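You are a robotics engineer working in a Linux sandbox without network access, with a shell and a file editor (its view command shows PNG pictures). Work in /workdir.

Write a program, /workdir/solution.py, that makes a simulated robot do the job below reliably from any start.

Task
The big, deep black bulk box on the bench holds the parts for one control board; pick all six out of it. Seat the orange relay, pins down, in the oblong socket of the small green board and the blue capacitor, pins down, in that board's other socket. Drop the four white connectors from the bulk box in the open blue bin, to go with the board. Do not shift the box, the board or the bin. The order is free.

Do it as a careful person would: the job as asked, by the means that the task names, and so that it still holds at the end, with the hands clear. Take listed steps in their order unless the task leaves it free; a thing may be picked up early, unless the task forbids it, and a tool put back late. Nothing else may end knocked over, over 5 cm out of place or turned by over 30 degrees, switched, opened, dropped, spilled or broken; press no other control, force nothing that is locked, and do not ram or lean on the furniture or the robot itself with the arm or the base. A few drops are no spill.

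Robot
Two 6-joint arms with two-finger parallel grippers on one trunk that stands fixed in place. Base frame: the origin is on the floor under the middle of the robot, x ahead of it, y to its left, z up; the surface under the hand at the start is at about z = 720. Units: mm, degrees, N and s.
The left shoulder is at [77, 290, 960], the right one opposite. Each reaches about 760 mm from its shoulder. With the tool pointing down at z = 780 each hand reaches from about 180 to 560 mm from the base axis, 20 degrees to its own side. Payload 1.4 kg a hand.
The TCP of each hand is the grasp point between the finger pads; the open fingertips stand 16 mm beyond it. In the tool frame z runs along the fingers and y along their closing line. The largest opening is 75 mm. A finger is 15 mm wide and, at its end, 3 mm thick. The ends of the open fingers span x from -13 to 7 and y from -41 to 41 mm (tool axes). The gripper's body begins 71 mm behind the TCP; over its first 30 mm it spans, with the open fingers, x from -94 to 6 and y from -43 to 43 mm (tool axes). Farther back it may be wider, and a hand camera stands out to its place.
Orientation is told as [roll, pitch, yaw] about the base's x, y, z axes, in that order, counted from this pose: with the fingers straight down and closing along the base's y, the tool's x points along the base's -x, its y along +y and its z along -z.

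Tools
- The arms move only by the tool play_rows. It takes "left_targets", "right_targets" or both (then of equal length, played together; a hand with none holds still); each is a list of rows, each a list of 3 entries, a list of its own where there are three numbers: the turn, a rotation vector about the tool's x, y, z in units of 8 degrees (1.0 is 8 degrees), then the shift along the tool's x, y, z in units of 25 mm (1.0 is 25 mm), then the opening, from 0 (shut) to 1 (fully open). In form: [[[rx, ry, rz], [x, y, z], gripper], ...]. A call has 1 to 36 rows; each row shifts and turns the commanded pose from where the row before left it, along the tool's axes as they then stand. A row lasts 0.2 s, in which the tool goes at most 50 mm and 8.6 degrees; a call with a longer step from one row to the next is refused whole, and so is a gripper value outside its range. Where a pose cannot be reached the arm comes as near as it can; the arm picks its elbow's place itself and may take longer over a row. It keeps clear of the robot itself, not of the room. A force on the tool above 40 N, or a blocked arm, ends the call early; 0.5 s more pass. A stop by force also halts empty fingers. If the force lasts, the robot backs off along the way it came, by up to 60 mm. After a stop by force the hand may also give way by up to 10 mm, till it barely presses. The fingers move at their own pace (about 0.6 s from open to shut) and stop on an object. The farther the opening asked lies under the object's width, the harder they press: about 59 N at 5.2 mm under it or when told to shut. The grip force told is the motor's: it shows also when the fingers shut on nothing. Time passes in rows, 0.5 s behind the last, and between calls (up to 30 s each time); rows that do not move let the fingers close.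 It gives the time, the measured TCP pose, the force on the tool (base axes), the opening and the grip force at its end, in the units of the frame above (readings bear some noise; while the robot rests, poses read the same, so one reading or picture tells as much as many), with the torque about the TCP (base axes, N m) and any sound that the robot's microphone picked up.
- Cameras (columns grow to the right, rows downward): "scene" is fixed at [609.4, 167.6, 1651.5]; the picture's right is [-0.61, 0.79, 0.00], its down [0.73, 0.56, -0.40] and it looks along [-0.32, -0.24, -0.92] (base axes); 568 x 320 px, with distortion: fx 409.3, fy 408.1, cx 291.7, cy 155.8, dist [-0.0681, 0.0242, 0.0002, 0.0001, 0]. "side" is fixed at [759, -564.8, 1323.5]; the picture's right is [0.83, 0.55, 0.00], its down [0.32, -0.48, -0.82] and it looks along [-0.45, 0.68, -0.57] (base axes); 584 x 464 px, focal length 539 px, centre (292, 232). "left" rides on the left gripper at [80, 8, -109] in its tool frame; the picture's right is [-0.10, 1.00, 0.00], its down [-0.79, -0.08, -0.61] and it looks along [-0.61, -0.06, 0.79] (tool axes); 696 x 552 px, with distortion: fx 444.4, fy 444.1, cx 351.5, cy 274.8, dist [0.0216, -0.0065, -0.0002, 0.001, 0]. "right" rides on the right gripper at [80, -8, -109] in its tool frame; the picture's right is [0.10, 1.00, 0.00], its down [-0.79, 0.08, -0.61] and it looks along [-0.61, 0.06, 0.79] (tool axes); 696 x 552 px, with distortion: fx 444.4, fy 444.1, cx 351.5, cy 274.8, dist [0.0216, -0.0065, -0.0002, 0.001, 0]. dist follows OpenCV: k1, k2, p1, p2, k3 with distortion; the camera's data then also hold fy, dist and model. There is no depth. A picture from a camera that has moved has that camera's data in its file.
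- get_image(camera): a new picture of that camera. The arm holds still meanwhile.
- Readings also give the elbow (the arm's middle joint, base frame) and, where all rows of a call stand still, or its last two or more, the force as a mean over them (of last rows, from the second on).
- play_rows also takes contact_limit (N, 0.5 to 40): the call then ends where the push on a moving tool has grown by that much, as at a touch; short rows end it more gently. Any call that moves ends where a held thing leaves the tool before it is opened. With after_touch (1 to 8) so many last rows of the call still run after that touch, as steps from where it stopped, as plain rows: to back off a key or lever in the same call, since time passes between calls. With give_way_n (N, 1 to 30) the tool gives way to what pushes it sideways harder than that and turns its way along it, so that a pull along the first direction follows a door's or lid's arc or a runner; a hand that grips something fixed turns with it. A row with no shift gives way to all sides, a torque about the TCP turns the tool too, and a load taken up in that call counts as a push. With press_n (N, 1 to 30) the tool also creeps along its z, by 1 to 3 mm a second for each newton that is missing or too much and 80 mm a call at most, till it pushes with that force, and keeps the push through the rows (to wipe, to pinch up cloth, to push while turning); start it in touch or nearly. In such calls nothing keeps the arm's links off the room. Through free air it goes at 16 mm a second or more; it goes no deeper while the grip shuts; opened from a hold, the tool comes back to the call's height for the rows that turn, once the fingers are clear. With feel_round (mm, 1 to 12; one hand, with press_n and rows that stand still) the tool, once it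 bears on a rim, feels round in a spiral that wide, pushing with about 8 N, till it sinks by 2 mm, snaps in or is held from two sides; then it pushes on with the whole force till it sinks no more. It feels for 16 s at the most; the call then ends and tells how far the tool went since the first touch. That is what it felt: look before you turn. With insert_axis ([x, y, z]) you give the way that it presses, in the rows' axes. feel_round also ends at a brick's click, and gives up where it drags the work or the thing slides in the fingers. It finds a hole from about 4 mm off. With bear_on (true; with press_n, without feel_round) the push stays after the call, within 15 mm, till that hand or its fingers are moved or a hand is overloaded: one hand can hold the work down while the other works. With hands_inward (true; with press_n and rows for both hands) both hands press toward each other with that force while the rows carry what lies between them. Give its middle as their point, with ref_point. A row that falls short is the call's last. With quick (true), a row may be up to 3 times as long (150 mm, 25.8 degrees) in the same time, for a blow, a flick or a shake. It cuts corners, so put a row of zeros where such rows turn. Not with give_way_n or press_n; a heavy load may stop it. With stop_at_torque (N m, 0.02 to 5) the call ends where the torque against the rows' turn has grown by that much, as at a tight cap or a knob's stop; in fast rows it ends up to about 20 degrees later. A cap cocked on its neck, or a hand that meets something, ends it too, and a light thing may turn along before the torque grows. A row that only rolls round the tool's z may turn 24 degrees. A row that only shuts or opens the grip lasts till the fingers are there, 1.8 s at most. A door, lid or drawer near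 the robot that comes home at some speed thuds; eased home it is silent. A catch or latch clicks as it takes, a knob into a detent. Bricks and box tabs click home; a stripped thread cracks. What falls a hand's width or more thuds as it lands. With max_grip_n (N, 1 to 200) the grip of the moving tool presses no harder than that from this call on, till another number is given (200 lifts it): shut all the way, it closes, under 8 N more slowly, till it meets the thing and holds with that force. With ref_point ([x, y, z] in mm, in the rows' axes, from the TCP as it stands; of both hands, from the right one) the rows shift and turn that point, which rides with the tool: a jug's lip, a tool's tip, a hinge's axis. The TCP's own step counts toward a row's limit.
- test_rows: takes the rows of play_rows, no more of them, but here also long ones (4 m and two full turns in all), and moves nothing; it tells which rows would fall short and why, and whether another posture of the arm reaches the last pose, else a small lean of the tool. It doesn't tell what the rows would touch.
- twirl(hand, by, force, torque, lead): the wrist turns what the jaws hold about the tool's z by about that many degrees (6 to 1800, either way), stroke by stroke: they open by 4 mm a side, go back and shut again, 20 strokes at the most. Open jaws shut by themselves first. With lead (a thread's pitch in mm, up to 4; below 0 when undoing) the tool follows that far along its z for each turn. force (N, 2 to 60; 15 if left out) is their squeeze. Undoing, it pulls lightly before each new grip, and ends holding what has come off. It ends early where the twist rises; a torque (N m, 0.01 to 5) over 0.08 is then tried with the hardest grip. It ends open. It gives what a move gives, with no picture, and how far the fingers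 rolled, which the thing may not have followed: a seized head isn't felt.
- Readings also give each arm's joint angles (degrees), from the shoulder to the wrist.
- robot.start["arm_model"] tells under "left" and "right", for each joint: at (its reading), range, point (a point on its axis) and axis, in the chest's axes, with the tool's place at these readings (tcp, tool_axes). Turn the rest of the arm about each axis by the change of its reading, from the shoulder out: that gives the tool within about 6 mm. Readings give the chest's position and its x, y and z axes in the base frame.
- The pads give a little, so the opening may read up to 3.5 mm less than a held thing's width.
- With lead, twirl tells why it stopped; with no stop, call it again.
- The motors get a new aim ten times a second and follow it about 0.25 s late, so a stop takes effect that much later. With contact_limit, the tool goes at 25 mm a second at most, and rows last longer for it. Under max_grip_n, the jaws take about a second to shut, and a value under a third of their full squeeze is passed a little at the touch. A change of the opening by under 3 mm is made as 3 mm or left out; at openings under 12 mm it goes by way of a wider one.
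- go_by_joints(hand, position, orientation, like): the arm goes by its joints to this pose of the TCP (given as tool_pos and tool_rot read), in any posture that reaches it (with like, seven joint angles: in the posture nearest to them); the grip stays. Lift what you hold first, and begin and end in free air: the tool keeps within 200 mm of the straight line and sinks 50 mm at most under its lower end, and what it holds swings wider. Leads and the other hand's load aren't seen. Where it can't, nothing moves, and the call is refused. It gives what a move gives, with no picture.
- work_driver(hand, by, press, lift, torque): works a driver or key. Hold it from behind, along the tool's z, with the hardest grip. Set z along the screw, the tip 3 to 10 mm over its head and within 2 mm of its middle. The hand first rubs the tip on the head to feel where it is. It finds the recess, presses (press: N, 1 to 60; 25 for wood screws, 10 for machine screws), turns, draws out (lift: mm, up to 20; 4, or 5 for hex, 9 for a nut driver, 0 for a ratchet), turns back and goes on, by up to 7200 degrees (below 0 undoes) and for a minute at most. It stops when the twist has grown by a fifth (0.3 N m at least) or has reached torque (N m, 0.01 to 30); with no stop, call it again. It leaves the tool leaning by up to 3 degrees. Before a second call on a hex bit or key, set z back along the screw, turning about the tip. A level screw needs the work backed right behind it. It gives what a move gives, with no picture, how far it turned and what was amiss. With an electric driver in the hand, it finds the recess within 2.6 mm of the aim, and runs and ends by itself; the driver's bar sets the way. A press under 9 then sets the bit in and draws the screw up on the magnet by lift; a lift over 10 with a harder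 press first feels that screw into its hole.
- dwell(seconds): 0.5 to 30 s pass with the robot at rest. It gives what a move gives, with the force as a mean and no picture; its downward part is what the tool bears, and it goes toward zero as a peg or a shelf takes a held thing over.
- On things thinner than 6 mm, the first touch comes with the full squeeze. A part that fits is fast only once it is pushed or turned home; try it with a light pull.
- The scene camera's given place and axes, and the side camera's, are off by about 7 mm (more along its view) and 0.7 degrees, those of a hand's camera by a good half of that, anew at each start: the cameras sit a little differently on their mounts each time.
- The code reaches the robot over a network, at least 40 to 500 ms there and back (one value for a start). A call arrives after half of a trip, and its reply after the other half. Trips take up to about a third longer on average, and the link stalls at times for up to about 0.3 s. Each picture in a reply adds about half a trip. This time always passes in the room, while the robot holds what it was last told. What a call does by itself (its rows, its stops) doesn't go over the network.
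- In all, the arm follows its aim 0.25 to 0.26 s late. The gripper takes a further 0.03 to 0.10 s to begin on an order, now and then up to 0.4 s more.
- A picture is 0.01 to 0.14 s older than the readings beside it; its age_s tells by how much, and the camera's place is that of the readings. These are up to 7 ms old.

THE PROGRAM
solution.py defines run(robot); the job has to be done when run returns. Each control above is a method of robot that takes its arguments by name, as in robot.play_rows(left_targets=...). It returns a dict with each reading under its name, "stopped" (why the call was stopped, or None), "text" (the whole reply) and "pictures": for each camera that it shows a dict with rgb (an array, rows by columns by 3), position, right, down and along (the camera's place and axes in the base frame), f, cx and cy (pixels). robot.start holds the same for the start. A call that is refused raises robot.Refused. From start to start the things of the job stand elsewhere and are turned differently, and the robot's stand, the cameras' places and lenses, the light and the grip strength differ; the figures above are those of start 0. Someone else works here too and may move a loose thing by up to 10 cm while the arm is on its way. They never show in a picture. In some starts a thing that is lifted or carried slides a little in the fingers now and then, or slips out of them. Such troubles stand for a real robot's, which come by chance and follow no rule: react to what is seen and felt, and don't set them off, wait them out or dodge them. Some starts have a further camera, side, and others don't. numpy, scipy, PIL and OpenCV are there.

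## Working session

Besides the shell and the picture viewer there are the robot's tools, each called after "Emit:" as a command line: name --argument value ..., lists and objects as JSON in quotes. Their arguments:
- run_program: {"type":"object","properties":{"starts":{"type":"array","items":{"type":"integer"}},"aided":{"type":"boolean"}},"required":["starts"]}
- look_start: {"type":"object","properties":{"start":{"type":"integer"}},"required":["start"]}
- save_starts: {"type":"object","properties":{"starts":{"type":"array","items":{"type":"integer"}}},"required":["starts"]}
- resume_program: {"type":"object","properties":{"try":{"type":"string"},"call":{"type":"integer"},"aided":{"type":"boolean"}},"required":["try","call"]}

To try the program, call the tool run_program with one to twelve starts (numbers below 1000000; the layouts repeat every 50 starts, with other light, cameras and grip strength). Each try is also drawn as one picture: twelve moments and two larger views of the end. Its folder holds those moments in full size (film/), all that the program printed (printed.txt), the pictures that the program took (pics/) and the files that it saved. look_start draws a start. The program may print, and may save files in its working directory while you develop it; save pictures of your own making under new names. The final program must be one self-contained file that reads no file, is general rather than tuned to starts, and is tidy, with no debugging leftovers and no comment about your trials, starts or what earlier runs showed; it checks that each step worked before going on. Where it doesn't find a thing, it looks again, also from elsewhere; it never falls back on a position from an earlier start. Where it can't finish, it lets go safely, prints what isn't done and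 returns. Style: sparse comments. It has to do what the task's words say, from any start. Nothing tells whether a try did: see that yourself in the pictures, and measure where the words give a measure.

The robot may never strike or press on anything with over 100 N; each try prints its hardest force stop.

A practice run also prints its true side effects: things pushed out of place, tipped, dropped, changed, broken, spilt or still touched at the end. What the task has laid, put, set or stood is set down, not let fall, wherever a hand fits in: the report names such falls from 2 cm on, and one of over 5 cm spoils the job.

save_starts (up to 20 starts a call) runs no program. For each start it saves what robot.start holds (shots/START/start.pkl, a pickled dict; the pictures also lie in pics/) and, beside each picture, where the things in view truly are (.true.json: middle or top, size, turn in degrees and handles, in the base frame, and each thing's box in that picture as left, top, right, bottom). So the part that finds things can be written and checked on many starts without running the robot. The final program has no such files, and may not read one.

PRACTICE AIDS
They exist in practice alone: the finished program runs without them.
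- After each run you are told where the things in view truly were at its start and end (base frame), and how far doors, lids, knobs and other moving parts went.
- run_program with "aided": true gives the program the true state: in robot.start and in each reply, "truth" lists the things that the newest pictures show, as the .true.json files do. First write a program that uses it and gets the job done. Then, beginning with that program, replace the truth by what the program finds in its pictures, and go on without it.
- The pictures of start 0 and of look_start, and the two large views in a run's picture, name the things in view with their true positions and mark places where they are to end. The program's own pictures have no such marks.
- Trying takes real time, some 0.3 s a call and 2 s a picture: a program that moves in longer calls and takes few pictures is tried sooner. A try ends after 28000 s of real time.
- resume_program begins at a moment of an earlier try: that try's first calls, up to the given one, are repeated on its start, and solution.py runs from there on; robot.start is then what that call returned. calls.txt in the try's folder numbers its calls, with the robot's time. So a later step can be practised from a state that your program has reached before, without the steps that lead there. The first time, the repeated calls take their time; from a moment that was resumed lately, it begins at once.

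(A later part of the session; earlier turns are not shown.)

```bash
cd /workdir; cat dev/src/5_scene.py; python -m pyflakes solution.py 2>&1 | head
```

```text
class Thing:
    """T is its pose while that is known; fresh tells that the newest picture showed it; misses are grasps that failed."""

    def __init__(self, kind, slot):
        self.kind, self.slot = kind, slot
        self.T, self.hint, self.fresh, self.misses = None, None, False, []

    @property
    def middle(self):
        return apply(self.T, self.kind.middle)

    def covers(self, point, margin=0.0):
        return self.T is not None and (abs(apply(inv(self.T), point)[:2]) < self.kind.size[:2] / 2 + margin).all()

    def forget(self):
        if self.T is not None:
            self.T, self.hint, self.fresh = None, self.middle, False


def own_axes(T, sigmas):
    """Covariance of a nudge in T's own axes, from standard deviations along and about its parent's axes."""
    R = np.kron(np.eye(2), T[:3, :3])
    return R.T @ np.diag(np.square(sigmas)) @ R


class Scene:
    """What one arm knows: a Kalman filter over its reading errors, the bench's height and the things' poses."""

    PLAY, OFFSET, SAG, TWIST, BENCH = np.r_[0:6], np.r_[6:12], np.r_[12:16], np.r_[16:19], 19
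    SIGMAS = np.r_[0.8, 0.8, 0.8, 0.2, 0.2, 0.2, 1, 2.5, 2.5, 2.5, 1.5, 1.5, 0.4, 0.4, 0.8, 0.8, 0.25, 0.25, 0.25, 3]
    KINDS = [BOARD, RELAY, CAPACITOR] + [CONNECTOR] * 5 + [BOX, BIN]  # a spare connector, lest a false find block a true one

    def __init__(self, chain, mount):
        self.chain, self.mount = chain, mount
        self.things = [Thing(kind, np.r_[20:26] + 6 * i) for i, kind in enumerate(self.KINDS)]
        self.board, *self.parts, self.box, self.bin = self.things
        self.P = np.diag(np.pad(self.SIGMAS, (0, 6 * len(self.things))) ** 2)
        self.x = np.zeros(len(self.P))
        self.x[self.SAG], self.x[self.BENCH] = (0.5, 0, 0.6, 1.2), 720

    @property
    def bench(self):
        return self.x[self.BENCH]

    def known(self, but=None):
        return [t for t in self.things if t.T is not None and t is not but]

    def loose(self, kind):
        """The known parts of a kind, but for connectors in the bin."""
        return [t for t in self.known() if t.kind is kind and not (kind is CONNECTOR and self.bin.covers(t.middle))]

    def errors(self, q, x):
        """By how much the joints truly stand off their readings q."""
        chain, links = self.chain, self.chain.links(q)
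        weight_at = apply(links[-1] @ chain.tool, (-44, 0, -110))
        levers = [np.linalg.det([links[j][:3, :3] @ chain.axis[j], weight_at - apply(links[j], chain.point[j]), -Z])
                  for j in range(1, 5)]
        return x[self.OFFSET] + np.r_[0, x[self.SAG] * levers / 100, 0]

    def tool(self, q, change=0.0):
        x = self.x + change
        return self.chain.forward(q + self.errors(q, x)) @ nudge(x[self.PLAY]) @ turned(x[self.TWIST], Z * TIP)

    def joints(self, T, rounds=3):
        """The readings at which the tool truly has the pose T."""
        q = true = self.chain.inverse(T @ inv(nudge(self.x[self.PLAY]) @ turned(self.x[self.TWIST], Z * TIP)), 11)
        for _ in range(rounds):
            q = true - self.errors(q, self.x)
        return q

    def contained(self, point):
        return self.box.covers(point, -8) or self.bin.covers(point, -8)

    def ground(self, point):
        """Height of the surface under a point."""
        if self.contained(point):
            return self.bench + FLOOR
        return self.bench + (BOARD_TOP if self.board.covers(point) else 0)

    def loosen(self, slot, spread, keep=0.0):
        self.x[slot] *= keep
        self.P[slot] *= keep
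        self.P[:, slot] *= keep
        self.P[np.ix_(slot, slot)] += (1 - keep ** 2) * spread

    def put(self, thing, T, shift, lift, tilt):
        """Start a thing's estimate anew at T, with these standard deviations."""
        thing.T = T
        self.loosen(thing.slot, own_axes(T, [shift, shift, lift, tilt, tilt, 10]))

    def blocks(self, but=None, grown=0.0):
        """The solids of the known things, each as the transform into it and its half sizes."""
        return [(inv(t.T @ pose(middle)), half + grown) for t in self.known(but) for middle, half in t.kind.solids]


class Look:
    """One picture, which updates the scene: it follows the known things and finds the others on request."""

    GOOD = {BOARD: 0.6, BOX: 0.5, BIN: 0.5, RELAY: 0.7, CAPACITOR: 0.65, CONNECTOR: 0.45}
    CLEAR = {RELAY: 0.66, CAPACITOR: 0.66, CONNECTOR: 0.74}

    def __init__(self, scene, view, q, travel, shields=()):
        self.scene, self.view, self.q, self.shields = scene, view, q, list(shields)
        scene.loosen(scene.PLAY, np.diag(scene.SIGMAS[:6] ** 2), 0.85 * np.exp(-travel / 40))
        tool = scene.tool(q)
        self.sways = [tool @ inv(scene.tool(q, 0.01 * unit)) for unit in np.eye(len(scene.x))[:scene.BENCH]]
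        for thing in scene.known():
            thing.fresh = False
            self.follow(thing)

    @property
    def camera(self):
        return self.scene.tool(self.q) @ self.scene.mount

    def blocks(self, thing, near=None):
        """What may hide the thing, in camera axes; with near, only what lies close to the ray to that point."""
        camera = self.camera
        blocks = self.scene.blocks(thing, 0.7) + [(pose(-TRUNK[0]), TRUNK[1] + 10)]
        blocks = [(into @ camera, half) for into, half in blocks] + self.shields
        if near is None:
            return blocks
        ray = np.linspace(0 * X, apply(inv(camera), near), 30)
        return [(into, half) for into, half in blocks if (abs(apply(into, ray)) < half + 30).all(axis=1).any()]

    def sensitivity(self, thing):
        """How the thing's pose before the camera depends on the filter's state, and its covariance."""
        H = np.zeros((6, len(self.scene.x)))
        H[:, :Scene.BENCH] = np.array([nudge_of(inv(thing.T) @ sway @ thing.T) for sway in self.sways]).T / 0.01
        H[:, thing.slot], H[:3, Scene.BENCH] = np.eye(6), thing.T[2, :3]
        blur = [3, 3, 3, 1, 1, 1] if thing.kind in (BOX, BIN) else [0.1] * 6
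        return H, H @ self.scene.P @ H.T + np.diag(np.square(blur))

    def fit(self, thing, reach=0):
        guess, spread = inv(self.camera) @ thing.T, self.sensitivity(thing)[1]
        reach = reach or min(4 + 2 * np.sqrt(np.trace(spread[:3, :3])) * self.view.K[0, 0] / max(guess[2, 3], 100), 18)
        reaches = [r for r in (30, 24, 18, 12, 6, 4, 3, 2, 2) if r < 1.5 * reach]
        blocks = self.blocks(thing, thing.middle if thing.kind.small else None)
        return Fit(self.view, thing.kind, guess, spread, reaches, blocks)

    def accept(self, thing, fit):
        """Take a fit into the filter if it is good."""
        if fit.quality < self.GOOD[thing.kind] or fit.surprise > 30 or (fit.doubt > 0.4 and thing.T[2, 2] < 0.7):
            return False
        scene = self.scene
        H, spread = self.sensitivity(thing)
        PH = scene.P @ H.T
        change = PH @ np.linalg.solve(spread, fit.moved)
        scene.P -= PH @ fit.info @ inv(np.eye(6) + spread @ fit.info) @ PH.T
        scene.P = (scene.P + scene.P.T) / 2
        scene.x += change
        for other in scene.known():
            other.T = raised(other.T, change[scene.BENCH]) @ nudge(change[other.slot])
        thing.fresh = True
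        return True

    def follow(self, thing):
        """Refine a known thing's pose, or forget it where it should show and does not."""
        container, camera = thing.kind in (BOX, BIN), self.camera
        nearest = apply(inv(camera) @ thing.T, thing.kind.corners)[:, 2].min()
        if container and (nearest < 50 or camera[2, 3] < self.scene.bench + 170):
            return
        fit = self.fit(thing)
        if fit.seen < (0.55 if thing.kind.small else 0.25) or self.accept(thing, fit):
            return
        if container and (fit.seen < 0.45 or fit.quality > 0.3):
            return
        self.scene.put(thing, thing.T, 5, 0.3 if container else 0.8, ROCKING if thing.kind is BOARD else 0.5)
        if not self.accept(thing, self.fit(thing, 12)):
            thing.forget()

    def find_large(self, thing):
        """Find the board, box or bin; where too little of it shows, only note its likely place."""
        scene = self.scene

        def tried(guess, tilt):
            scene.put(thing, guess, 30, 0.1, tilt)
            return self.fit(thing, 6 + 2 * tilt if thing.kind is BOARD else 24)

        if thing.kind is BOARD:
            options = itertools.product([guess_board(self.view, self.camera, scene.bench)], (0.1, ROCKING))
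        else:
            options = [(g, 0.1) for g in guess_container(self.view, self.camera, thing.kind, scene.bench, self.blocks(thing))]
        guess, tilt = max(options, key=lambda o: tried(*o).support - 0.02 * o[1])
        fit = tried(guess, tilt)
        if fit.seen < 0.56 or fit.merit < 0.72 or not self.accept(thing, fit):
            thing.T = None
            if fit.quality > self.GOOD[thing.kind]:
                thing.hint = guess[:3, 3]

    def find_seated(self, thing):
        board = self.scene.board
        if board.fresh:
            self.scene.put(thing, board.T @ SOCKETS[thing.kind], 1.2, 0.3, 1)
            fit = self.fit(thing)
            colour = self.view.mean(likeness(self.view, thing.kind), apply(fit.T, thing.kind.shapes[0][0]))
            if fit.seen < 0.55 or fit.merit < 0.72 or colour < 0.2 or not self.accept(thing, fit):
                thing.T = None

    def guess_rest(self, thing, way):
        """Put a part in the resting pose that matches best, near the point that lies this way from the camera."""
        scene, kind, camera, fits = self.scene, thing.kind, self.camera, []
        eye = camera[:3, 3]
        ground, blocks = scene.ground(eye + way), self.blocks(thing, eye + way)
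        slack = (3, 12) if scene.board.covers(eye + way, 10) else (0.3, 0.3)
        reaches = (12, 6, 3, 2) if norm(way) > 220 else (22, 12, 6, 3, 2)

        def resting(R, sight, lift=0):
            height = ground + abs(R[2] @ kind.size) / 2
            return pose((*(eye + sight * (height + lift - eye[2]) / sight[2])[:2], height), R) @ pose(-kind.middle)

        scene.put(thing, resting(np.eye(3), way), 15, *slack)
        level = self.sensitivity(thing)[1]
        for R in resting_turns(kind):
            upright, both = R[2, 2] > 0.9, np.kron(np.eye(2), R)
            for lift in (1, -4, 6) if upright else (1,):
                fit = Fit(self.view, kind, inv(camera) @ resting(R, way, lift), both.T @ level @ both, reaches, blocks)
                fits.append((fit.merit - (0 if upright else 0.08 + 0.4 * fit.doubt), camera @ fit.T, R))
        _, T, R = max(fits, key=lambda f: f[0])
        R = turn(Z * turn_of(T[:3, :3] @ R.T)) @ R
        scene.put(thing, resting(R, apply(T, kind.middle) - eye), 30, *slack)

    def find_small(self, things, anywhere=False):
        """Find parts of one kind in the box and the bin, or anywhere else, where they have to match more clearly."""
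        scene, kind, camera = self.scene, things[0].kind, self.camera
        places = guess_small(self.view, camera, kind, scene.bench + FLOOR + 0.55 * kind.size[2], self.blocks(None))
        places = [p for p in places if scene.contained(p) != anywhere and norm(p - camera[:3, 3]) < (430 if anywhere else 600)]
        for ray in [apply(inv(camera), place) for place in places[:len(things) + 3]]:
            thing = next((t for t in things if t.T is None), None)
            if thing is None:
                return
            self.guess_rest(thing, self.camera[:3, :3] @ ray)
            fit = self.fit(thing, 6)
            crowded = any(t.kind.small and norm(t.middle - thing.middle) < 12 for t in scene.known(thing))
            clear = fit.seen > 0.6 and fit.quality * np.sqrt(fit.seen) > (self.CLEAR[kind] if anywhere else 0.57)
            if crowded or not clear or not self.accept(thing, fit):
                thing.T = None
python3.13: No module named pyflakes
```

```bash
cd /workdir/dev; cp ../solution.py solution_057.py; rm -rf src_057; cp -r src src_057; cmp sol.py ../solution.py && echo clean
```

```text
clean
```

Emit:
run_program --starts '[700,702,710,712,724,727,735,736,737,738,739,747]'

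```text
start 700: the program ran to its end; ended at 383 s after 189 calls; force stops 0; side effects: none; picture: runs/058_start700/film.png
truly, at the start (base frame, mm): orange relay middle [360.0, 55.0, 736.0], turned -90.0 degrees; green board relay socket top [333.0, -103.0, 728.0], turned -129.0 degrees; blue capacitor middle [420.0, 55.0, 738.0], turned -90.0 degrees; green board capacitor socket top [296.0, -150.0, 728.0], turned -129.0 degrees; white connector middle [420.0, 150.0, 732.0], turned -70.0 degrees; blue parts bin middle [595.0, -40.0, 745.0], turned -90.0 degrees; white connector middle [425.0, 110.0, 732.0], turned -20.0 degrees; white connector middle [365.0, 150.0, 732.0], turned -90.0 degrees; white connector middle [360.0, 110.0, 732.0], turned -45.0 degrees; green control board middle [302.0, -123.0, 727.0], turned -129.0 degrees; black bulk box middle [380.0, 110.0, 762.0], turned 0.0 degrees; board brush middle [560.0, 130.0, 736.0], turned 0.0 degrees; job card middle [400.0, 450.0, 720.0], turned -90.0 degrees; sponge middle [580.0, -210.0, 736.0]; flux remover spray button middle [670.0, 135.0, 862.0], slid to -0.0 (shut 0.0, open 3.0); parts scale middle [640.0, 290.0, 729.0], turned -90.0 degrees
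truly, at the end (base frame, mm): orange relay middle [332.0, -103.0, 740.0], turned -129.0 degrees; green board relay socket top [333.0, -103.0, 728.0], turned -129.0 degrees; blue capacitor middle [296.0, -149.0, 742.0], turned -145.0 degrees; green board capacitor socket top [295.0, -150.0, 728.0], turned -129.0 degrees; white connector middle [620.0, -97.0, 732.0], turned -78.0 degrees; blue parts bin middle [595.0, -40.0, 745.0], turned -90.0 degrees; white connector middle [600.0, -6.0, 731.0], turned -130.0 degrees; white connector middle [580.0, -93.0, 733.0], turned -58.0 degrees; white connector middle [595.0, -63.0, 731.0], turned 36.0 degrees; job card middle [400.0, 450.0, 720.0], turned -90.0 degrees; blue wiping cloth middle [482.0, -592.0, 801.0], its own corners [[359.0, -466.0, 801.0], [355.0, -705.0, 802.0], [596.0, -712.0, 801.0], [601.0, -473.0, 801.0]], 100% lying open; green control board middle [302.0, -123.0, 727.0], turned -129.0 degrees; black bulk box middle [380.0, 110.0, 762.0], turned 0.0 degrees; parts scale tare button middle [554.0, 235.0, 739.0], slid to -0.0 (shut 0.0, open 2.0); blue ink pad middle [400.0, 600.0, 726.0], turned -90.0 degrees; sponge middle [580.0, -210.0, 736.0]
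truly, parts that move: flux remover spray button slides from 0 (shut) to 3 (open) mm: -0 at the start, -0 to -0 on the way, -0 at the end; print button slides from 0 (shut) to 3 (open) mm: -0 at the start, -0 to -0 on the way, -0 at the end; parts scale tare button slides from 0 (shut) to 2 (open) mm: -0 at the start, -0 to -0 on the way, -0 at the end; label printer switch turns from 0 (shut) to 60 (open) degrees: 0 at the start, 0 to 0 on the way, 0 at the end

start 702: the program ran to its end; ended at 438 s after 219 calls; force stops 0; side effects: none; picture: runs/058_start702/film.png
truly, at the start (base frame, mm): orange relay middle [360.0, 55.0, 736.0], turned -90.0 degrees; green board relay socket top [440.0, -152.0, 728.0], turned 145.0 degrees; blue capacitor middle [420.0, 55.0, 738.0], turned -90.0 degrees; green board capacitor socket top [391.0, -117.0, 728.0], turned 145.0 degrees; white connector middle [420.0, 150.0, 732.0], turned -70.0 degrees; blue parts bin middle [595.0, -40.0, 745.0], turned -90.0 degrees; white connector middle [425.0, 110.0, 732.0], turned -20.0 degrees; white connector middle [365.0, 150.0, 732.0], turned -90.0 degrees; white connector middle [360.0, 110.0, 732.0], turned -45.0 degrees; green control board middle [418.0, -122.0, 727.0], turned 145.0 degrees; black bulk box middle [380.0, 110.0, 762.0], turned 0.0 degrees; parts scale tare button middle [554.0, 235.0, 739.0], slid to -0.0 (shut 0.0, open 2.0); board brush middle [560.0, 130.0, 736.0], turned 0.0 degrees; sponge middle [580.0, -210.0, 736.0]; job card middle [400.0, 450.0, 720.0], turned -90.0 degrees; flux remover spray button middle [670.0, 135.0, 862.0], slid to -0.0 (shut 0.0, open 3.0)
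truly, at the end (base frame, mm): orange relay middle [439.0, -153.0, 740.0], turned 145.0 degrees; green board relay socket top [440.0, -152.0, 728.0], turned 144.0 degrees; blue capacitor middle [390.0, -117.0, 742.0], turned 78.0 degrees; green board capacitor socket top [391.0, -117.0, 728.0], turned 144.0 degrees; white connector middle [620.0, -79.0, 731.0], turned 74.0 degrees; blue parts bin middle [595.0, -40.0, 745.0], turned -90.0 degrees; white connector middle [544.0, -24.0, 731.0], turned -10.0 degrees; white connector middle [595.0, -111.0, 732.0], turned -45.0 degrees; white connector middle [590.0, -60.0, 733.0], turned 79.0 degrees; job card middle [400.0, 450.0, 720.0], turned -90.0 degrees; blue wiping cloth middle [482.0, -592.0, 801.0], its own corners [[360.0, -466.0, 801.0], [355.0, -705.0, 802.0], [597.0, -712.0, 801.0], [601.0, -473.0, 801.0]], 100% lying open; black bulk box middle [380.0, 110.0, 762.0], turned 0.0 degrees; parts scale tare button middle [554.0, 235.0, 739.0], slid to -0.0 (shut 0.0, open 2.0); green control board middle [418.0, -122.0, 727.0], turned 144.0 degrees; sponge middle [580.0, -210.0, 736.0]; parts scale middle [640.0, 290.0, 729.0], turned -90.0 degrees
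truly, parts that move: parts scale tare button slides from 0 (shut) to 2 (open) mm: -0 at the start, -0 to -0 on the way, -0 at the end; flux remover spray button slides from 0 (shut) to 3 (open) mm: -0 at the start, -0 to -0 on the way, -0 at the end; print button slides from 0 (shut) to 3 (open) mm: -0 at the start, -0 to -0 on the way, -0 at the end; label printer switch turns from 0 (shut) to 60 (open) degrees: 0 at the start, 0 to 0 on the way, 0 at the end; top cabinet drawer slides from 0 (shut) to 420 (open) mm: 0 at the start, 0 to 0 on the way, 0 at the end

start 710: the program ran to its end; ended at 376 s after 196 calls; force stops 0; side effects: none; picture: runs/058_start710/film.png
truly, at the start (base frame, mm): orange relay middle [360.0, 55.0, 736.0], turned -90.0 degrees; green board relay socket top [415.0, -121.0, 728.0], turned -168.0 degrees; blue capacitor middle [420.0, 55.0, 738.0], turned -90.0 degrees; green board capacitor socket top [356.0, -134.0, 728.0], turned -168.0 degrees; white connector middle [420.0, 150.0, 732.0], turned -70.0 degrees; blue parts bin middle [595.0, -40.0, 745.0], turned -90.0 degrees; white connector middle [425.0, 110.0, 732.0], turned -20.0 degrees; white connector middle [365.0, 150.0, 732.0], turned -90.0 degrees; white connector middle [360.0, 110.0, 732.0], turned -45.0 degrees; black bulk box middle [380.0, 110.0, 762.0], turned 0.0 degrees; green control board middle [378.0, -117.0, 727.0], turned -168.0 degrees; parts scale tare button middle [554.0, 235.0, 739.0], slid to -0.0 (shut 0.0, open 2.0); board brush middle [560.0, 130.0, 736.0], turned 0.0 degrees; job card middle [400.0, 450.0, 720.0], turned -90.0 degrees; flux remover spray button middle [670.0, 135.0, 862.0], slid to -0.0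 (shut 0.0, open 3.0); flux remover can middle [670.0, 135.0, 785.0], turned -90.0 degrees
truly, at the end (base frame, mm): orange relay middle [414.0, -121.0, 740.0], turned -167.0 degrees; green board relay socket top [415.0, -121.0, 728.0], turned -168.0 degrees; blue capacitor middle [356.0, -133.0, 742.0], turned 45.0 degrees; green board capacitor socket top [356.0, -134.0, 728.0], turned -168.0 degrees; white connector middle [553.0, -48.0, 731.0], turned -159.0 degrees; blue parts bin middle [595.0, -40.0, 745.0], turned -90.0 degrees; white connector middle [640.0, -107.0, 731.0], turned 174.0 degrees; white connector middle [587.0, -88.0, 733.0], turned -42.0 degrees; white connector middle [612.0, -60.0, 731.0], turned 58.0 degrees; job card middle [400.0, 450.0, 720.0], turned -90.0 degrees; blue wiping cloth middle [482.0, -592.0, 801.0], its own corners [[360.0, -466.0, 801.0], [355.0, -705.0, 802.0], [597.0, -712.0, 801.0], [601.0, -473.0, 801.0]], 100% lying open; black bulk box middle [380.0, 111.0, 762.0], turned 0.0 degrees; green control board middle [378.0, -117.0, 727.0], turned -168.0 degrees; parts scale tare button middle [554.0, 235.0, 739.0], slid to -0.0 (shut 0.0, open 2.0); blue ink pad middle [400.0, 600.0, 726.0], turned -90.0 degrees; sponge middle [580.0, -210.0, 736.0]
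truly, parts that move: parts scale tare button slides from 0 (shut) to 2 (open) mm: -0 at the start, -0 to -0 on the way, -0 at the end; flux remover spray button slides from 0 (shut) to 3 (open) mm: -0 at the start, -0 to -0 on the way, -0 at the end; print button slides from 0 (shut) to 3 (open) mm: -0 at the start, -0 to -0 on the way, -0 at the end; label printer switch turns from 0 (shut) to 60 (open) degrees: 0 at the start, 0 to 0 on the way, 0 at the end

start 712: the program ran to its end; ended at 350 s after 178 calls; force stops 0; side effects: none; picture: runs/058_start712/film.png
truly, at the start (base frame, mm): orange relay middle [360.0, 55.0, 736.0], turned -90.0 degrees; green board relay socket top [322.0, -170.0, 728.0], turned 39.0 degrees; blue capacitor middle [420.0, 55.0, 738.0], turned -90.0 degrees; green board capacitor socket top [369.0, -132.0, 728.0], turned 39.0 degrees; white connector middle [420.0, 150.0, 732.0], turned -70.0 degrees; blue parts bin middle [595.0, -40.0, 745.0], turned -90.0 degrees; white connector middle [425.0, 110.0, 732.0], turned -20.0 degrees; white connector middle [365.0, 150.0, 732.0], turned -90.0 degrees; white connector middle [360.0, 110.0, 732.0], turned -45.0 degrees; green control board middle [357.0, -157.0, 727.0], turned 39.0 degrees; black bulk box middle [380.0, 110.0, 762.0], turned 0.0 degrees; sponge middle [580.0, -210.0, 736.0]; board brush middle [560.0, 130.0, 736.0], turned 0.0 degrees; parts scale tare button middle [554.0, 235.0, 739.0], slid to -0.0 (shut 0.0, open 2.0); flux remover spray button middle [670.0, 135.0, 862.0], slid to -0.0 (shut 0.0, open 3.0); flux remover can middle [670.0, 135.0, 785.0], turned -90.0 degrees
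truly, at the end (base frame, mm): orange relay middle [321.0, -169.0, 740.0], turned -141.0 degrees; green board relay socket top [322.0, -170.0, 728.0], turned 39.0 degrees; blue capacitor middle [368.0, -132.0, 742.0], turned 68.0 degrees; green board capacitor socket top [369.0, -132.0, 728.0], turned 39.0 degrees; white connector middle [579.0, -9.0, 732.0], turned -75.0 degrees; blue parts bin middle [595.0, -40.0, 745.0], turned -90.0 degrees; white connector middle [568.0, -34.0, 732.0], turned -153.0 degrees; white connector middle [587.0, -110.0, 732.0], turned -57.0 degrees; white connector middle [609.0, -71.0, 731.0], turned 25.0 degrees; job card middle [400.0, 450.0, 720.0], turned -90.0 degrees; green control board middle [357.0, -157.0, 727.0], turned 39.0 degrees; blue wiping cloth middle [482.0, -592.0, 801.0], its own corners [[359.0, -466.0, 801.0], [355.0, -705.0, 802.0], [596.0, -712.0, 801.0], [601.0, -473.0, 801.0]], 100% lying open; black bulk box middle [380.0, 110.0, 762.0], turned 0.0 degrees; parts scale tare button middle [554.0, 235.0, 739.0], slid to -0.0 (shut 0.0, open 2.0); blue ink pad middle [400.0, 600.0, 726.0], turned -90.0 degrees; sponge middle [580.0, -210.0, 736.0]
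truly, parts that move: parts scale tare button slides from 0 (shut) to 2 (open) mm: -0 at the start, -0 to -0 on the way, -0 at the end; flux remover spray button slides from 0 (shut) to 3 (open) mm: -0 at the start, -0 to -0 on the way, -0 at the end; print button slides from 0 (shut) to 3 (open) mm: -0 at the start, -0 to -0 on the way, -0 at the end; label printer switch turns from 0 (shut) to 60 (open) degrees: 0 at the start, 0 to 0 on the way, 0 at the end

start 724: the program ran to its end; ended at 530 s after 242 calls; force stops 0; side effects: none; picture: runs/058_start724/film.png
truly, at the start (base frame, mm): orange relay middle [360.0, 55.0, 736.0], turned -90.0 degrees; green board relay socket top [340.0, -219.0, 728.0], turned 159.0 degrees; blue capacitor middle [420.0, 55.0, 738.0], turned -90.0 degrees; green board capacitor socket top [284.0, -197.0, 728.0], turned 159.0 degrees; white connector middle [420.0, 150.0, 732.0], turned -70.0 degrees; blue parts bin middle [595.0, -40.0, 745.0], turned -90.0 degrees; white connector middle [425.0, 110.0, 732.0], turned -20.0 degrees; white connector middle [365.0, 150.0, 732.0], turned -90.0 degrees; white connector middle [360.0, 110.0, 732.0], turned -45.0 degrees; black bulk box middle [380.0, 110.0, 762.0], turned 0.0 degrees; green control board middle [312.0, -195.0, 727.0], turned 159.0 degrees; parts scale tare button middle [554.0, 235.0, 739.0], slid to -0.0 (shut 0.0, open 2.0); board brush middle [560.0, 130.0, 736.0], turned 0.0 degrees; flux remover spray button middle [670.0, 135.0, 862.0], slid to -0.0 (shut 0.0, open 3.0); job card middle [400.0, 450.0, 720.0], turned -90.0 degrees; flux remover can middle [670.0, 135.0, 785.0], turned -90.0 degrees
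truly, at the end (base frame, mm): orange relay middle [340.0, -218.0, 740.0], turned -22.0 degrees; green board relay socket top [340.0, -219.0, 728.0], turned 159.0 degrees; blue capacitor middle [284.0, -197.0, 742.0], turned 133.0 degrees; green board capacitor socket top [284.0, -197.0, 728.0], turned 159.0 degrees; white connector middle [648.0, -49.0, 733.0], turned 104.0 degrees; blue parts bin middle [595.0, -40.0, 745.0], turned -90.0 degrees; white connector middle [563.0, -23.0, 731.0], turned -80.0 degrees; white connector middle [582.0, -66.0, 733.0], turned -23.0 degrees; white connector middle [597.0, -116.0, 731.0], turned 86.0 degrees; job card middle [400.0, 450.0, 720.0], turned -90.0 degrees; green control board middle [312.0, -195.0, 727.0], turned 159.0 degrees; blue wiping cloth middle [482.0, -592.0, 801.0], its own corners [[359.0, -466.0, 801.0], [355.0, -705.0, 802.0], [596.0, -712.0, 801.0], [601.0, -473.0, 801.0]], 100% lying open; black bulk box middle [380.0, 110.0, 762.0], turned 0.0 degrees; parts scale tare button middle [554.0, 235.0, 739.0], slid to -0.0 (shut 0.0, open 2.0); sponge middle [580.0, -210.0, 736.0]; parts scale middle [640.0, 290.0, 729.0], turned -90.0 degrees
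truly, parts that move: parts scale tare button slides from 0 (shut) to 2 (open) mm: -0 at the start, -0 to -0 on the way, -0 at the end; flux remover spray button slides from 0 (shut) to 3 (open) mm: -0 at the start, -0 to -0 on the way, -0 at the end; print button slides from 0 (shut) to 3 (open) mm: -0 at the start, -0 to -0 on the way, -0 at the end; label printer switch turns from 0 (shut) to 60 (open) degrees: 0 at the start, 0 to 0 on the way, 0 at the end; top cabinet drawer slides from 0 (shut) to 420 (open) mm: 0 at the start, 0 to 0 on the way, 0 at the end

start 727: the program ran to its end; ended at 418 s after 208 calls; force stops 0; side effects: none; picture: runs/058_start727/film.png
truly, at the start (base frame, mm): orange relay middle [360.0, 55.0, 736.0], turned -90.0 degrees; green board relay socket top [328.0, -250.0, 728.0], turned 112.0 degrees; blue capacitor middle [420.0, 55.0, 738.0], turned -90.0 degrees; green board capacitor socket top [306.0, -194.0, 728.0], turned 112.0 degrees; white connector middle [420.0, 150.0, 732.0], turned -70.0 degrees; blue parts bin middle [595.0, -40.0, 745.0], turned -90.0 degrees; white connector middle [425.0, 110.0, 732.0], turned -20.0 degrees; white connector middle [365.0, 150.0, 732.0], turned -90.0 degrees; white connector middle [360.0, 110.0, 732.0], turned -45.0 degrees; green control board middle [326.0, -213.0, 727.0], turned 112.0 degrees; black bulk box middle [380.0, 110.0, 762.0], turned 0.0 degrees; sponge middle [580.0, -210.0, 736.0]; parts scale tare button middle [554.0, 235.0, 739.0], slid to -0.0 (shut 0.0, open 2.0); board brush middle [560.0, 130.0, 736.0], turned 0.0 degrees; flux remover spray button middle [670.0, 135.0, 862.0], slid to -0.0 (shut 0.0, open 3.0); job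 card middle [400.0, 450.0, 720.0], turned -90.0 degrees
truly, at the end (base frame, mm): orange relay middle [328.0, -251.0, 740.0], turned -68.0 degrees; green board relay socket top [328.0, -250.0, 728.0], turned 112.0 degrees; blue capacitor middle [304.0, -195.0, 742.0], turned 74.0 degrees; green board capacitor socket top [306.0, -194.0, 728.0], turned 112.0 degrees; white connector middle [562.0, -103.0, 732.0], turned 130.0 degrees; blue parts bin middle [595.0, -40.0, 745.0], turned -90.0 degrees; white connector middle [605.0, -90.0, 731.0], turned -106.0 degrees; white connector middle [563.0, -66.0, 732.0], turned 99.0 degrees; white connector middle [580.0, -63.0, 733.0], turned 125.0 degrees; job card middle [400.0, 450.0, 720.0], turned -90.0 degrees; green control board middle [326.0, -213.0, 727.0], turned 112.0 degrees; blue wiping cloth middle [482.0, -592.0, 801.0], its own corners [[359.0, -466.0, 801.0], [355.0, -705.0, 802.0], [596.0, -712.0, 801.0], [601.0, -473.0, 801.0]], 100% lying open; black bulk box middle [380.0, 110.0, 762.0], turned 0.0 degrees; parts scale tare button middle [554.0, 235.0, 739.0], slid to -0.0 (shut 0.0, open 2.0); blue ink pad middle [400.0, 600.0, 726.0], turned -90.0 degrees; sponge middle [580.0, -210.0, 736.0]
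truly, parts that move: parts scale tare button slides from 0 (shut) to 2 (open) mm: -0 at the start, -0 to -0 on the way, -0 at the end; flux remover spray button slides from 0 (shut) to 3 (open) mm: -0 at the start, -0 to -0 on the way, -0 at the end; top cabinet drawer slides from 0 (shut) to 420 (open) mm: 0 at the start, 0 to 0 on the way, 0 at the end; print button slides from 0 (shut) to 3 (open) mm: -0 at the start, -0 to -0 on the way, -0 at the end; label printer switch turns from 0 (shut) to 60 (open) degrees: 0 at the start, 0 to 0 on the way, 0 at the end

start 735: the program ran to its end; ended at 359 s after 189 calls; force stops 0; side effects: none; picture: runs/058_start735/film.png
truly, at the start (base frame, mm): orange relay middle [360.0, 55.0, 736.0], turned -90.0 degrees; green board relay socket top [378.0, -139.0, 728.0], turned -134.0 degrees; blue capacitor middle [420.0, 55.0, 738.0], turned -90.0 degrees; green board capacitor socket top [336.0, -182.0, 728.0], turned -134.0 degrees; white connector middle [420.0, 150.0, 732.0], turned -70.0 degrees; blue parts bin middle [595.0, -40.0, 745.0], turned -90.0 degrees; white connector middle [425.0, 110.0, 732.0], turned -20.0 degrees; white connector middle [365.0, 150.0, 732.0], turned -90.0 degrees; white connector middle [360.0, 110.0, 732.0], turned -45.0 degrees; green control board middle [345.0, -156.0, 727.0], turned -134.0 degrees; black bulk box middle [380.0, 110.0, 762.0], turned 0.0 degrees; sponge middle [580.0, -210.0, 736.0]; parts scale tare button middle [554.0, 235.0, 739.0], slid to -0.0 (shut 0.0, open 2.0); board brush middle [560.0, 130.0, 736.0], turned 0.0 degrees; job card middle [400.0, 450.0, 720.0], turned -90.0 degrees; flux remover spray button middle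 [670.0, 135.0, 862.0], slid to -0.0 (shut 0.0, open 3.0)
truly, at the end (base frame, mm): orange relay middle [378.0, -141.0, 740.0], turned -136.0 degrees; green board relay socket top [378.0, -139.0, 728.0], turned -135.0 degrees; blue capacitor middle [336.0, -183.0, 742.0], turned 172.0 degrees; green board capacitor socket top [336.0, -182.0, 728.0], turned -135.0 degrees; white connector middle [606.0, -51.0, 731.0], turned -111.0 degrees; blue parts bin middle [595.0, -40.0, 745.0], turned -90.0 degrees; white connector middle [649.0, -11.0, 731.0], turned -19.0 degrees; white connector middle [598.0, -92.0, 731.0], turned -34.0 degrees; white connector middle [625.0, -56.0, 731.0], turned 159.0 degrees; job card middle [400.0, 450.0, 720.0], turned -90.0 degrees; green control board middle [345.0, -156.0, 727.0], turned -135.0 degrees; blue wiping cloth middle [482.0, -592.0, 801.0], its own corners [[360.0, -466.0, 801.0], [355.0, -705.0, 802.0], [597.0, -712.0, 801.0], [601.0, -473.0, 801.0]], 100% lying open; parts scale tare button middle [554.0, 235.0, 739.0], slid to -0.0 (shut 0.0, open 2.0); black bulk box middle [380.0, 110.0, 762.0], turned 0.0 degrees; blue ink pad middle [400.0, 600.0, 726.0], turned -90.0 degrees; sponge middle [580.0, -210.0, 736.0]
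truly, parts that move: parts scale tare button slides from 0 (shut) to 2 (open) mm: -0 at the start, -0 to -0 on the way, -0 at the end; flux remover spray button slides from 0 (shut) to 3 (open) mm: -0 at the start, -0 to -0 on the way, -0 at the end; top cabinet drawer slides from 0 (shut) to 420 (open) mm: 0 at the start, 0 to 0 on the way, 0 at the end; print button slides from 0 (shut) to 3 (open) mm: -0 at the start, -0 to -0 on the way, -0 at the end; label printer switch turns from 0 (shut) to 60 (open) degrees: 0 at the start, 0 to 0 on the way, 0 at the end

start 736: the program ran to its end; ended at 363 s after 194 calls; force stops 0; side effects: none; picture: runs/058_start736/film.png
truly, at the start (base frame, mm): orange relay middle [360.0, 5.0, 736.0], turned -90.0 degrees; green board relay socket top [270.0, -196.0, 728.0], turned 58.0 degrees; blue capacitor middle [420.0, 5.0, 738.0], turned -90.0 degrees; green board capacitor socket top [302.0, -146.0, 728.0], turned 58.0 degrees; white connector middle [420.0, 100.0, 732.0], turned -70.0 degrees; blue parts bin middle [595.0, -90.0, 745.0], turned -90.0 degrees; white connector middle [425.0, 60.0, 732.0], turned -20.0 degrees; white connector middle [365.0, 100.0, 732.0], turned -90.0 degrees; white connector middle [360.0, 60.0, 732.0], turned -45.0 degrees; green control board middle [299.0, -173.0, 727.0], turned 58.0 degrees; black bulk box middle [380.0, 60.0, 762.0], turned 0.0 degrees; sponge middle [580.0, -260.0, 736.0]; parts scale tare button middle [554.0, 185.0, 739.0], slid to -0.0 (shut 0.0, open 2.0); board brush middle [560.0, 80.0, 736.0], turned 0.0 degrees; flux remover spray button middle [670.0, 85.0, 862.0], slid to -0.0 (shut 0.0, open 3.0); job card middle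 [400.0, 400.0, 720.0], turned -90.0 degrees
truly, at the end (base frame, mm): orange relay middle [267.0, -195.0, 737.0], turned -122.0 degrees; green board relay socket top [269.0, -196.0, 725.0], turned 58.0 degrees; blue capacitor middle [298.0, -146.0, 742.0], turned 62.0 degrees; green board capacitor socket top [301.0, -145.0, 728.0], turned 58.0 degrees; white connector middle [575.0, -73.0, 732.0], turned 124.0 degrees; blue parts bin middle [595.0, -90.0, 745.0], turned -90.0 degrees; white connector middle [550.0, -123.0, 731.0], turned 115.0 degrees; white connector middle [599.0, -165.0, 732.0], turned -36.0 degrees; white connector middle [596.0, -103.0, 731.0], turned -3.0 degrees; job card middle [400.0, 400.0, 720.0], turned -90.0 degrees; green control board middle [298.0, -173.0, 727.0], turned 58.0 degrees; blue ink pad middle [400.0, 550.0, 726.0], turned -90.0 degrees; sponge middle [580.0, -260.0, 736.0]; parts scale tare button middle [554.0, 185.0, 739.0], slid to -0.0 (shut 0.0, open 2.0); blue wiping cloth middle [482.0, -642.0, 801.0], its own corners [[359.0, -516.0, 801.0], [355.0, -755.0, 802.0], [596.0, -762.0, 801.0], [601.0, -523.0, 801.0]], 100% lying open; black bulk box middle [380.0, 60.0, 762.0], turned 0.0 degrees
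truly, parts that move: parts scale tare button slides from 0 (shut) to 2 (open) mm: -0 at the start, -0 to -0 on the way, -0 at the end; flux remover spray button slides from 0 (shut) to 3 (open) mm: -0 at the start, -0 to -0 on the way, -0 at the end; print button slides from 0 (shut) to 3 (open) mm: -0 at the start, -0 to -0 on the way, -0 at the end; label printer switch turns from 0 (shut) to 60 (open) degrees: 0 at the start, 0 to 0 on the way, 0 at the end

start 737: the program ran to its end; ended at 374 s after 210 calls; force stops 0; side effects: none; picture: runs/058_start737/film.png
truly, at the start (base frame, mm): orange relay middle [360.0, 5.0, 736.0], turned -90.0 degrees; green board relay socket top [319.0, -284.0, 728.0], turned 78.0 degrees; blue capacitor middle [420.0, 5.0, 738.0], turned -90.0 degrees; green board capacitor socket top [331.0, -225.0, 728.0], turned 78.0 degrees; white connector middle [420.0, 100.0, 732.0], turned -70.0 degrees; blue parts bin middle [595.0, -90.0, 745.0], turned -90.0 degrees; white connector middle [425.0, 60.0, 732.0], turned -20.0 degrees; white connector middle [365.0, 100.0, 732.0], turned -90.0 degrees; white connector middle [360.0, 60.0, 732.0], turned -45.0 degrees; green control board middle [338.0, -252.0, 727.0], turned 78.0 degrees; black bulk box middle [380.0, 60.0, 762.0], turned 0.0 degrees; sponge middle [580.0, -260.0, 736.0]; parts scale tare button middle [554.0, 185.0, 739.0], slid to -0.0 (shut 0.0, open 2.0); board brush middle [560.0, 80.0, 736.0], turned 0.0 degrees; job card middle [400.0, 400.0, 720.0], turned -90.0 degrees; flux remover spray button middle [670.0, 85.0, 862.0], slid to -0.0 (shut 0.0, open 3.0)
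truly, at the end (base frame, mm): orange relay middle [319.0, -285.0, 740.0], turned -102.0 degrees; green board relay socket top [319.0, -284.0, 728.0], turned 78.0 degrees; blue capacitor middle [332.0, -224.0, 742.0], turned -162.0 degrees; green board capacitor socket top [331.0, -225.0, 728.0], turned 78.0 degrees; white connector middle [582.0, -120.0, 732.0], turned -173.0 degrees; blue parts bin middle [595.0, -90.0, 745.0], turned -90.0 degrees; white connector middle [590.0, -77.0, 732.0], turned 67.0 degrees; white connector middle [623.0, -159.0, 732.0], turned -62.0 degrees; white connector middle [576.0, -170.0, 731.0], turned -114.0 degrees; job card middle [400.0, 400.0, 720.0], turned -90.0 degrees; green control board middle [338.0, -252.0, 727.0], turned 78.0 degrees; blue ink pad middle [400.0, 550.0, 726.0], turned -90.0 degrees; sponge middle [580.0, -260.0, 736.0]; parts scale tare button middle [554.0, 185.0, 739.0], slid to -0.0 (shut 0.0, open 2.0); black bulk box middle [380.0, 60.0, 762.0], turned 0.0 degrees; blue wiping cloth middle [482.0, -642.0, 801.0], its own corners [[359.0, -516.0, 801.0], [355.0, -755.0, 802.0], [596.0, -762.0, 801.0], [601.0, -523.0, 801.0]], 100% lying open
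truly, parts that move: parts scale tare button slides from 0 (shut) to 2 (open) mm: -0 at the start, -0 to -0 on the way, -0 at the end; flux remover spray button slides from 0 (shut) to 3 (open) mm: -0 at the start, -0 to -0 on the way, -0 at the end; top cabinet drawer slides from 0 (shut) to 420 (open) mm: 0 at the start, 0 to 0 on the way, 0 at the end; print button slides from 0 (shut) to 3 (open) mm: -0 at the start, -0 to -0 on the way, -0 at the end; label printer switch turns from 0 (shut) to 60 (open) degrees: 0 at the start, 0 to 0 on the way, 0 at the end

start 738: the program ran to its end; ended at 600 s after 266 calls; force stops 0; side effects: none; picture: runs/058_start738/film.png
truly, at the start (base frame, mm): orange relay middle [410.0, 55.0, 736.0], turned -90.0 degrees; green board relay socket top [455.0, -185.0, 728.0], turned -96.0 degrees; blue capacitor middle [470.0, 55.0, 738.0], turned -90.0 degrees; green board capacitor socket top [449.0, -245.0, 728.0], turned -96.0 degrees; white connector middle [470.0, 150.0, 732.0], turned -70.0 degrees; blue parts bin middle [645.0, -40.0, 745.0], turned -90.0 degrees; white connector middle [475.0, 110.0, 732.0], turned -20.0 degrees; white connector middle [415.0, 150.0, 732.0], turned -90.0 degrees; white connector middle [410.0, 110.0, 732.0], turned -45.0 degrees; black bulk box middle [430.0, 110.0, 762.0], turned 0.0 degrees; green control board middle [440.0, -219.0, 727.0], turned -96.0 degrees; board brush middle [610.0, 130.0, 736.0], turned 0.0 degrees; parts scale tare button middle [604.0, 235.0, 739.0], slid to -0.0 (shut 0.0, open 2.0); job card middle [450.0, 450.0, 720.0], turned -90.0 degrees; flux remover spray button middle [720.0, 135.0, 862.0], slid to -0.0 (shut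 0.0, open 3.0)
truly, at the end (base frame, mm): orange relay middle [454.0, -184.0, 740.0], turned -96.0 degrees; green board relay socket top [455.0, -186.0, 728.0], turned -96.0 degrees; blue capacitor middle [449.0, -245.0, 742.0], turned -147.0 degrees; green board capacitor socket top [449.0, -245.0, 728.0], turned -96.0 degrees; white connector middle [612.0, -107.0, 731.0], turned -144.0 degrees; blue parts bin middle [645.0, -40.0, 745.0], turned -90.0 degrees; white connector middle [632.0, -92.0, 731.0], turned 128.0 degrees; white connector middle [662.0, -106.0, 732.0], turned 174.0 degrees; white connector middle [650.0, -69.0, 732.0], turned 72.0 degrees; job card middle [450.0, 450.0, 720.0], turned -90.0 degrees; green control board middle [440.0, -219.0, 727.0], turned -96.0 degrees; black bulk box middle [430.0, 110.0, 762.0], turned 0.0 degrees; blue wiping cloth middle [532.0, -592.0, 801.0], its own corners [[409.0, -466.0, 801.0], [405.0, -705.0, 802.0], [646.0, -712.0, 801.0], [651.0, -473.0, 801.0]], 100% lying open; blue ink pad middle [450.0, 600.0, 726.0], turned -90.0 degrees; parts scale tare button middle [604.0, 235.0, 739.0], slid to -0.0 (shut 0.0, open 2.0); sponge middle [630.0, -210.0, 736.0]
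truly, parts that move: parts scale tare button slides from 0 (shut) to 2 (open) mm: -0 at the start, -0 to -0 on the way, -0 at the end; flux remover spray button slides from 0 (shut) to 3 (open) mm: -0 at the start, -0 to -0 on the way, -0 at the end; top cabinet drawer slides from 0 (shut) to 420 (open) mm: 0 at the start, 0 to 0 on the way, 0 at the end; print button slides from 0 (shut) to 3 (open) mm: -0 at the start, -0 to -0 on the way, -0 at the end; label printer switch turns from 0 (shut) to 60 (open) degrees: 0 at the start, 0 to 0 on the way, 0 at the end

start 739: the program ran to its end; ended at 415 s after 211 calls; force stops 0; side effects: none; picture: runs/058_start739/film.png
truly, at the start (base frame, mm): orange relay middle [360.0, 105.0, 736.0], turned -90.0 degrees; green board relay socket top [345.0, -67.0, 728.0], turned -140.0 degrees; blue capacitor middle [420.0, 105.0, 738.0], turned -90.0 degrees; green board capacitor socket top [300.0, -106.0, 728.0], turned -140.0 degrees; white connector middle [420.0, 200.0, 732.0], turned -70.0 degrees; blue parts bin middle [595.0, 10.0, 745.0], turned -90.0 degrees; white connector middle [425.0, 160.0, 732.0], turned -20.0 degrees; white connector middle [365.0, 200.0, 732.0], turned -90.0 degrees; white connector middle [360.0, 160.0, 732.0], turned -45.0 degrees; black bulk box middle [380.0, 160.0, 762.0], turned 0.0 degrees; green control board middle [311.0, -81.0, 727.0], turned -140.0 degrees; parts scale tare button middle [554.0, 285.0, 739.0], slid to -0.0 (shut 0.0, open 2.0); board brush middle [560.0, 180.0, 736.0], turned 0.0 degrees; sponge middle [580.0, -160.0, 736.0]; flux remover spray button middle [670.0, 185.0, 862.0], slid to -0.0 (shut 0.0, open 3.0); job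 card middle [400.0, 500.0, 720.0], turned -90.0 degrees
truly, at the end (base frame, mm): orange relay middle [343.0, -68.0, 740.0], turned -140.0 degrees; green board relay socket top [345.0, -68.0, 728.0], turned -140.0 degrees; blue capacitor middle [300.0, -107.0, 742.0], turned -122.0 degrees; green board capacitor socket top [299.0, -107.0, 728.0], turned -140.0 degrees; white connector middle [608.0, 39.0, 731.0], turned 61.0 degrees; blue parts bin middle [595.0, 10.0, 745.0], turned -90.0 degrees; white connector middle [575.0, -46.0, 732.0], turned -137.0 degrees; white connector middle [624.0, -52.0, 732.0], turned -112.0 degrees; white connector middle [584.0, -25.0, 732.0], turned 73.0 degrees; blue wiping cloth middle [482.0, -542.0, 801.0], its own corners [[360.0, -416.0, 801.0], [355.0, -655.0, 802.0], [597.0, -662.0, 801.0], [601.0, -423.0, 801.0]], 100% lying open; job card middle [400.0, 500.0, 720.0], turned -90.0 degrees; black bulk box middle [380.0, 160.0, 762.0], turned 0.0 degrees; parts scale tare button middle [554.0, 285.0, 739.0], slid to -0.0 (shut 0.0, open 2.0); green control board middle [310.0, -82.0, 727.0], turned -140.0 degrees; board brush middle [560.0, 180.0, 736.0], turned 0.0 degrees; top cabinet drawer middle [474.0, -540.0, 670.0], slid to 0.0 (shut 0.0, open 420.0)
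truly, parts that move: parts scale tare button slides from 0 (shut) to 2 (open) mm: -0 at the start, -0 to -0 on the way, -0 at the end; flux remover spray button slides from 0 (shut) to 3 (open) mm: -0 at the start, -0 to -0 on the way, -0 at the end; top cabinet drawer slides from 0 (shut) to 420 (open) mm: 0 at the start, 0 to 0 on the way, 0 at the end; print button slides from 0 (shut) to 3 (open) mm: -0 at the start, -0 to -0 on the way, -0 at the end; label printer switch turns from 0 (shut) to 60 (open) degrees: 0 at the start, 0 to 0 on the way, 0 at the end

start 747: the program ran to its end; ended at 421 s after 228 calls; force stops 0; side effects: none; picture: runs/058_start747/film.png
truly, at the start (base frame, mm): orange relay middle [360.0, 55.0, 736.0], turned -90.0 degrees; green board relay socket top [318.0, -259.0, 728.0], turned 129.0 degrees; blue capacitor middle [420.0, 55.0, 738.0], turned -90.0 degrees; green board capacitor socket top [281.0, -212.0, 728.0], turned 129.0 degrees; white connector middle [420.0, 150.0, 732.0], turned -70.0 degrees; blue parts bin middle [595.0, -40.0, 745.0], turned -90.0 degrees; white connector middle [425.0, 110.0, 732.0], turned -20.0 degrees; white connector middle [365.0, 150.0, 732.0], turned -90.0 degrees; white connector middle [360.0, 110.0, 732.0], turned -45.0 degrees; black bulk box middle [380.0, 110.0, 762.0], turned 0.0 degrees; green control board middle [306.0, -224.0, 727.0], turned 129.0 degrees; board brush middle [560.0, 130.0, 736.0], turned 0.0 degrees; parts scale tare button middle [554.0, 235.0, 739.0], slid to -0.0 (shut 0.0, open 2.0); flux remover spray button middle [670.0, 135.0, 862.0], slid to -0.0 (shut 0.0, open 3.0); sponge middle [580.0, -210.0, 736.0]; flux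 remover can middle [670.0, 135.0, 785.0], turned -90.0 degrees
truly, at the end (base frame, mm): orange relay middle [317.0, -261.0, 737.0], turned -51.0 degrees; green board relay socket top [318.0, -260.0, 725.0], turned 129.0 degrees; blue capacitor middle [280.0, -214.0, 742.0], turned 64.0 degrees; green board capacitor socket top [281.0, -213.0, 728.0], turned 129.0 degrees; white connector middle [583.0, 4.0, 732.0], turned 37.0 degrees; blue parts bin middle [595.0, -40.0, 745.0], turned -90.0 degrees; white connector middle [601.0, -20.0, 731.0], turned 179.0 degrees; white connector middle [579.0, -88.0, 733.0], turned -17.0 degrees; white connector middle [591.0, -48.0, 732.0], turned 69.0 degrees; green control board middle [306.0, -225.0, 727.0], turned 129.0 degrees; job card middle [400.0, 450.0, 720.0], turned -90.0 degrees; blue wiping cloth middle [482.0, -592.0, 801.0], its own corners [[359.0, -466.0, 801.0], [355.0, -705.0, 802.0], [596.0, -712.0, 801.0], [601.0, -473.0, 801.0]], 100% lying open; black bulk box middle [380.0, 110.0, 762.0], turned 0.0 degrees; parts scale tare button middle [554.0, 235.0, 739.0], slid to -0.0 (shut 0.0, open 2.0); blue ink pad middle [400.0, 600.0, 726.0], turned -90.0 degrees; sponge middle [580.0, -210.0, 736.0]
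truly, parts that move: parts scale tare button slides from 0 (shut) to 2 (open) mm: -0 at the start, -0 to -0 on the way, -0 at the end; flux remover spray button slides from 0 (shut) to 3 (open) mm: -0 at the start, -0 to -0 on the way, -0 at the end; print button slides from 0 (shut) to 3 (open) mm: -0 at the start, -0 to -0 on the way, -0 at the end; label printer switch turns from 0 (shut) to 60 (open) degrees: 0 at the start, 0 to 0 on the way, 0 at the end
```

```bash
cd /workdir; wc -c runs/058_*/printed.txt | head -14; cat runs/058_start738/printed.txt; cd dev; cat lastb.py; python lastb.py 058
```

```text
0 runs/058_start700/printed.txt
0 runs/058_start702/printed.txt
0 runs/058_start710/printed.txt
0 runs/058_start712/printed.txt
0 runs/058_start724/printed.txt
0 runs/058_start727/printed.txt
0 runs/058_start735/printed.txt
0 runs/058_start736/printed.txt
0 runs/058_start737/printed.txt
0 runs/058_start738/printed.txt
0 runs/058_start739/printed.txt
0 runs/058_start747/printed.txt
0 total
import sys,glob,cv2,numpy as np
ims=[]
for d in sorted(glob.glob(f'/workdir/runs/{sys.argv[1]}_*')):
    f=sorted(glob.glob(d+'/pics/*right.png'))[-1];im=cv2.imread(f);b,g,r=im.astype(float).transpose(2,0,1)
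    m=(r>1.5*g)&(g>1.3*b)&(r>90)
    n,l,s,c=cv2.connectedComponentsWithStats(m.astype(np.uint8));x,y=c[1+np.argmax(s[1:,4])]
    o=cv2.resize(cv2.getRectSubPix(im,(220,220),(x,y)),None,fx=1.7,fy=1.7,interpolation=cv2.INTER_CUBIC)
    cv2.putText(o,d[-3:],(3,14),0,.5,(0,255,255),1);ims.append(o)
while len(ims)%4: ims.append(0*ims[0])
cv2.imwrite('/tmp/a.png',np.vstack([np.hstack(ims[i:i+4]) for i in range(0,len(ims),4)]))
```

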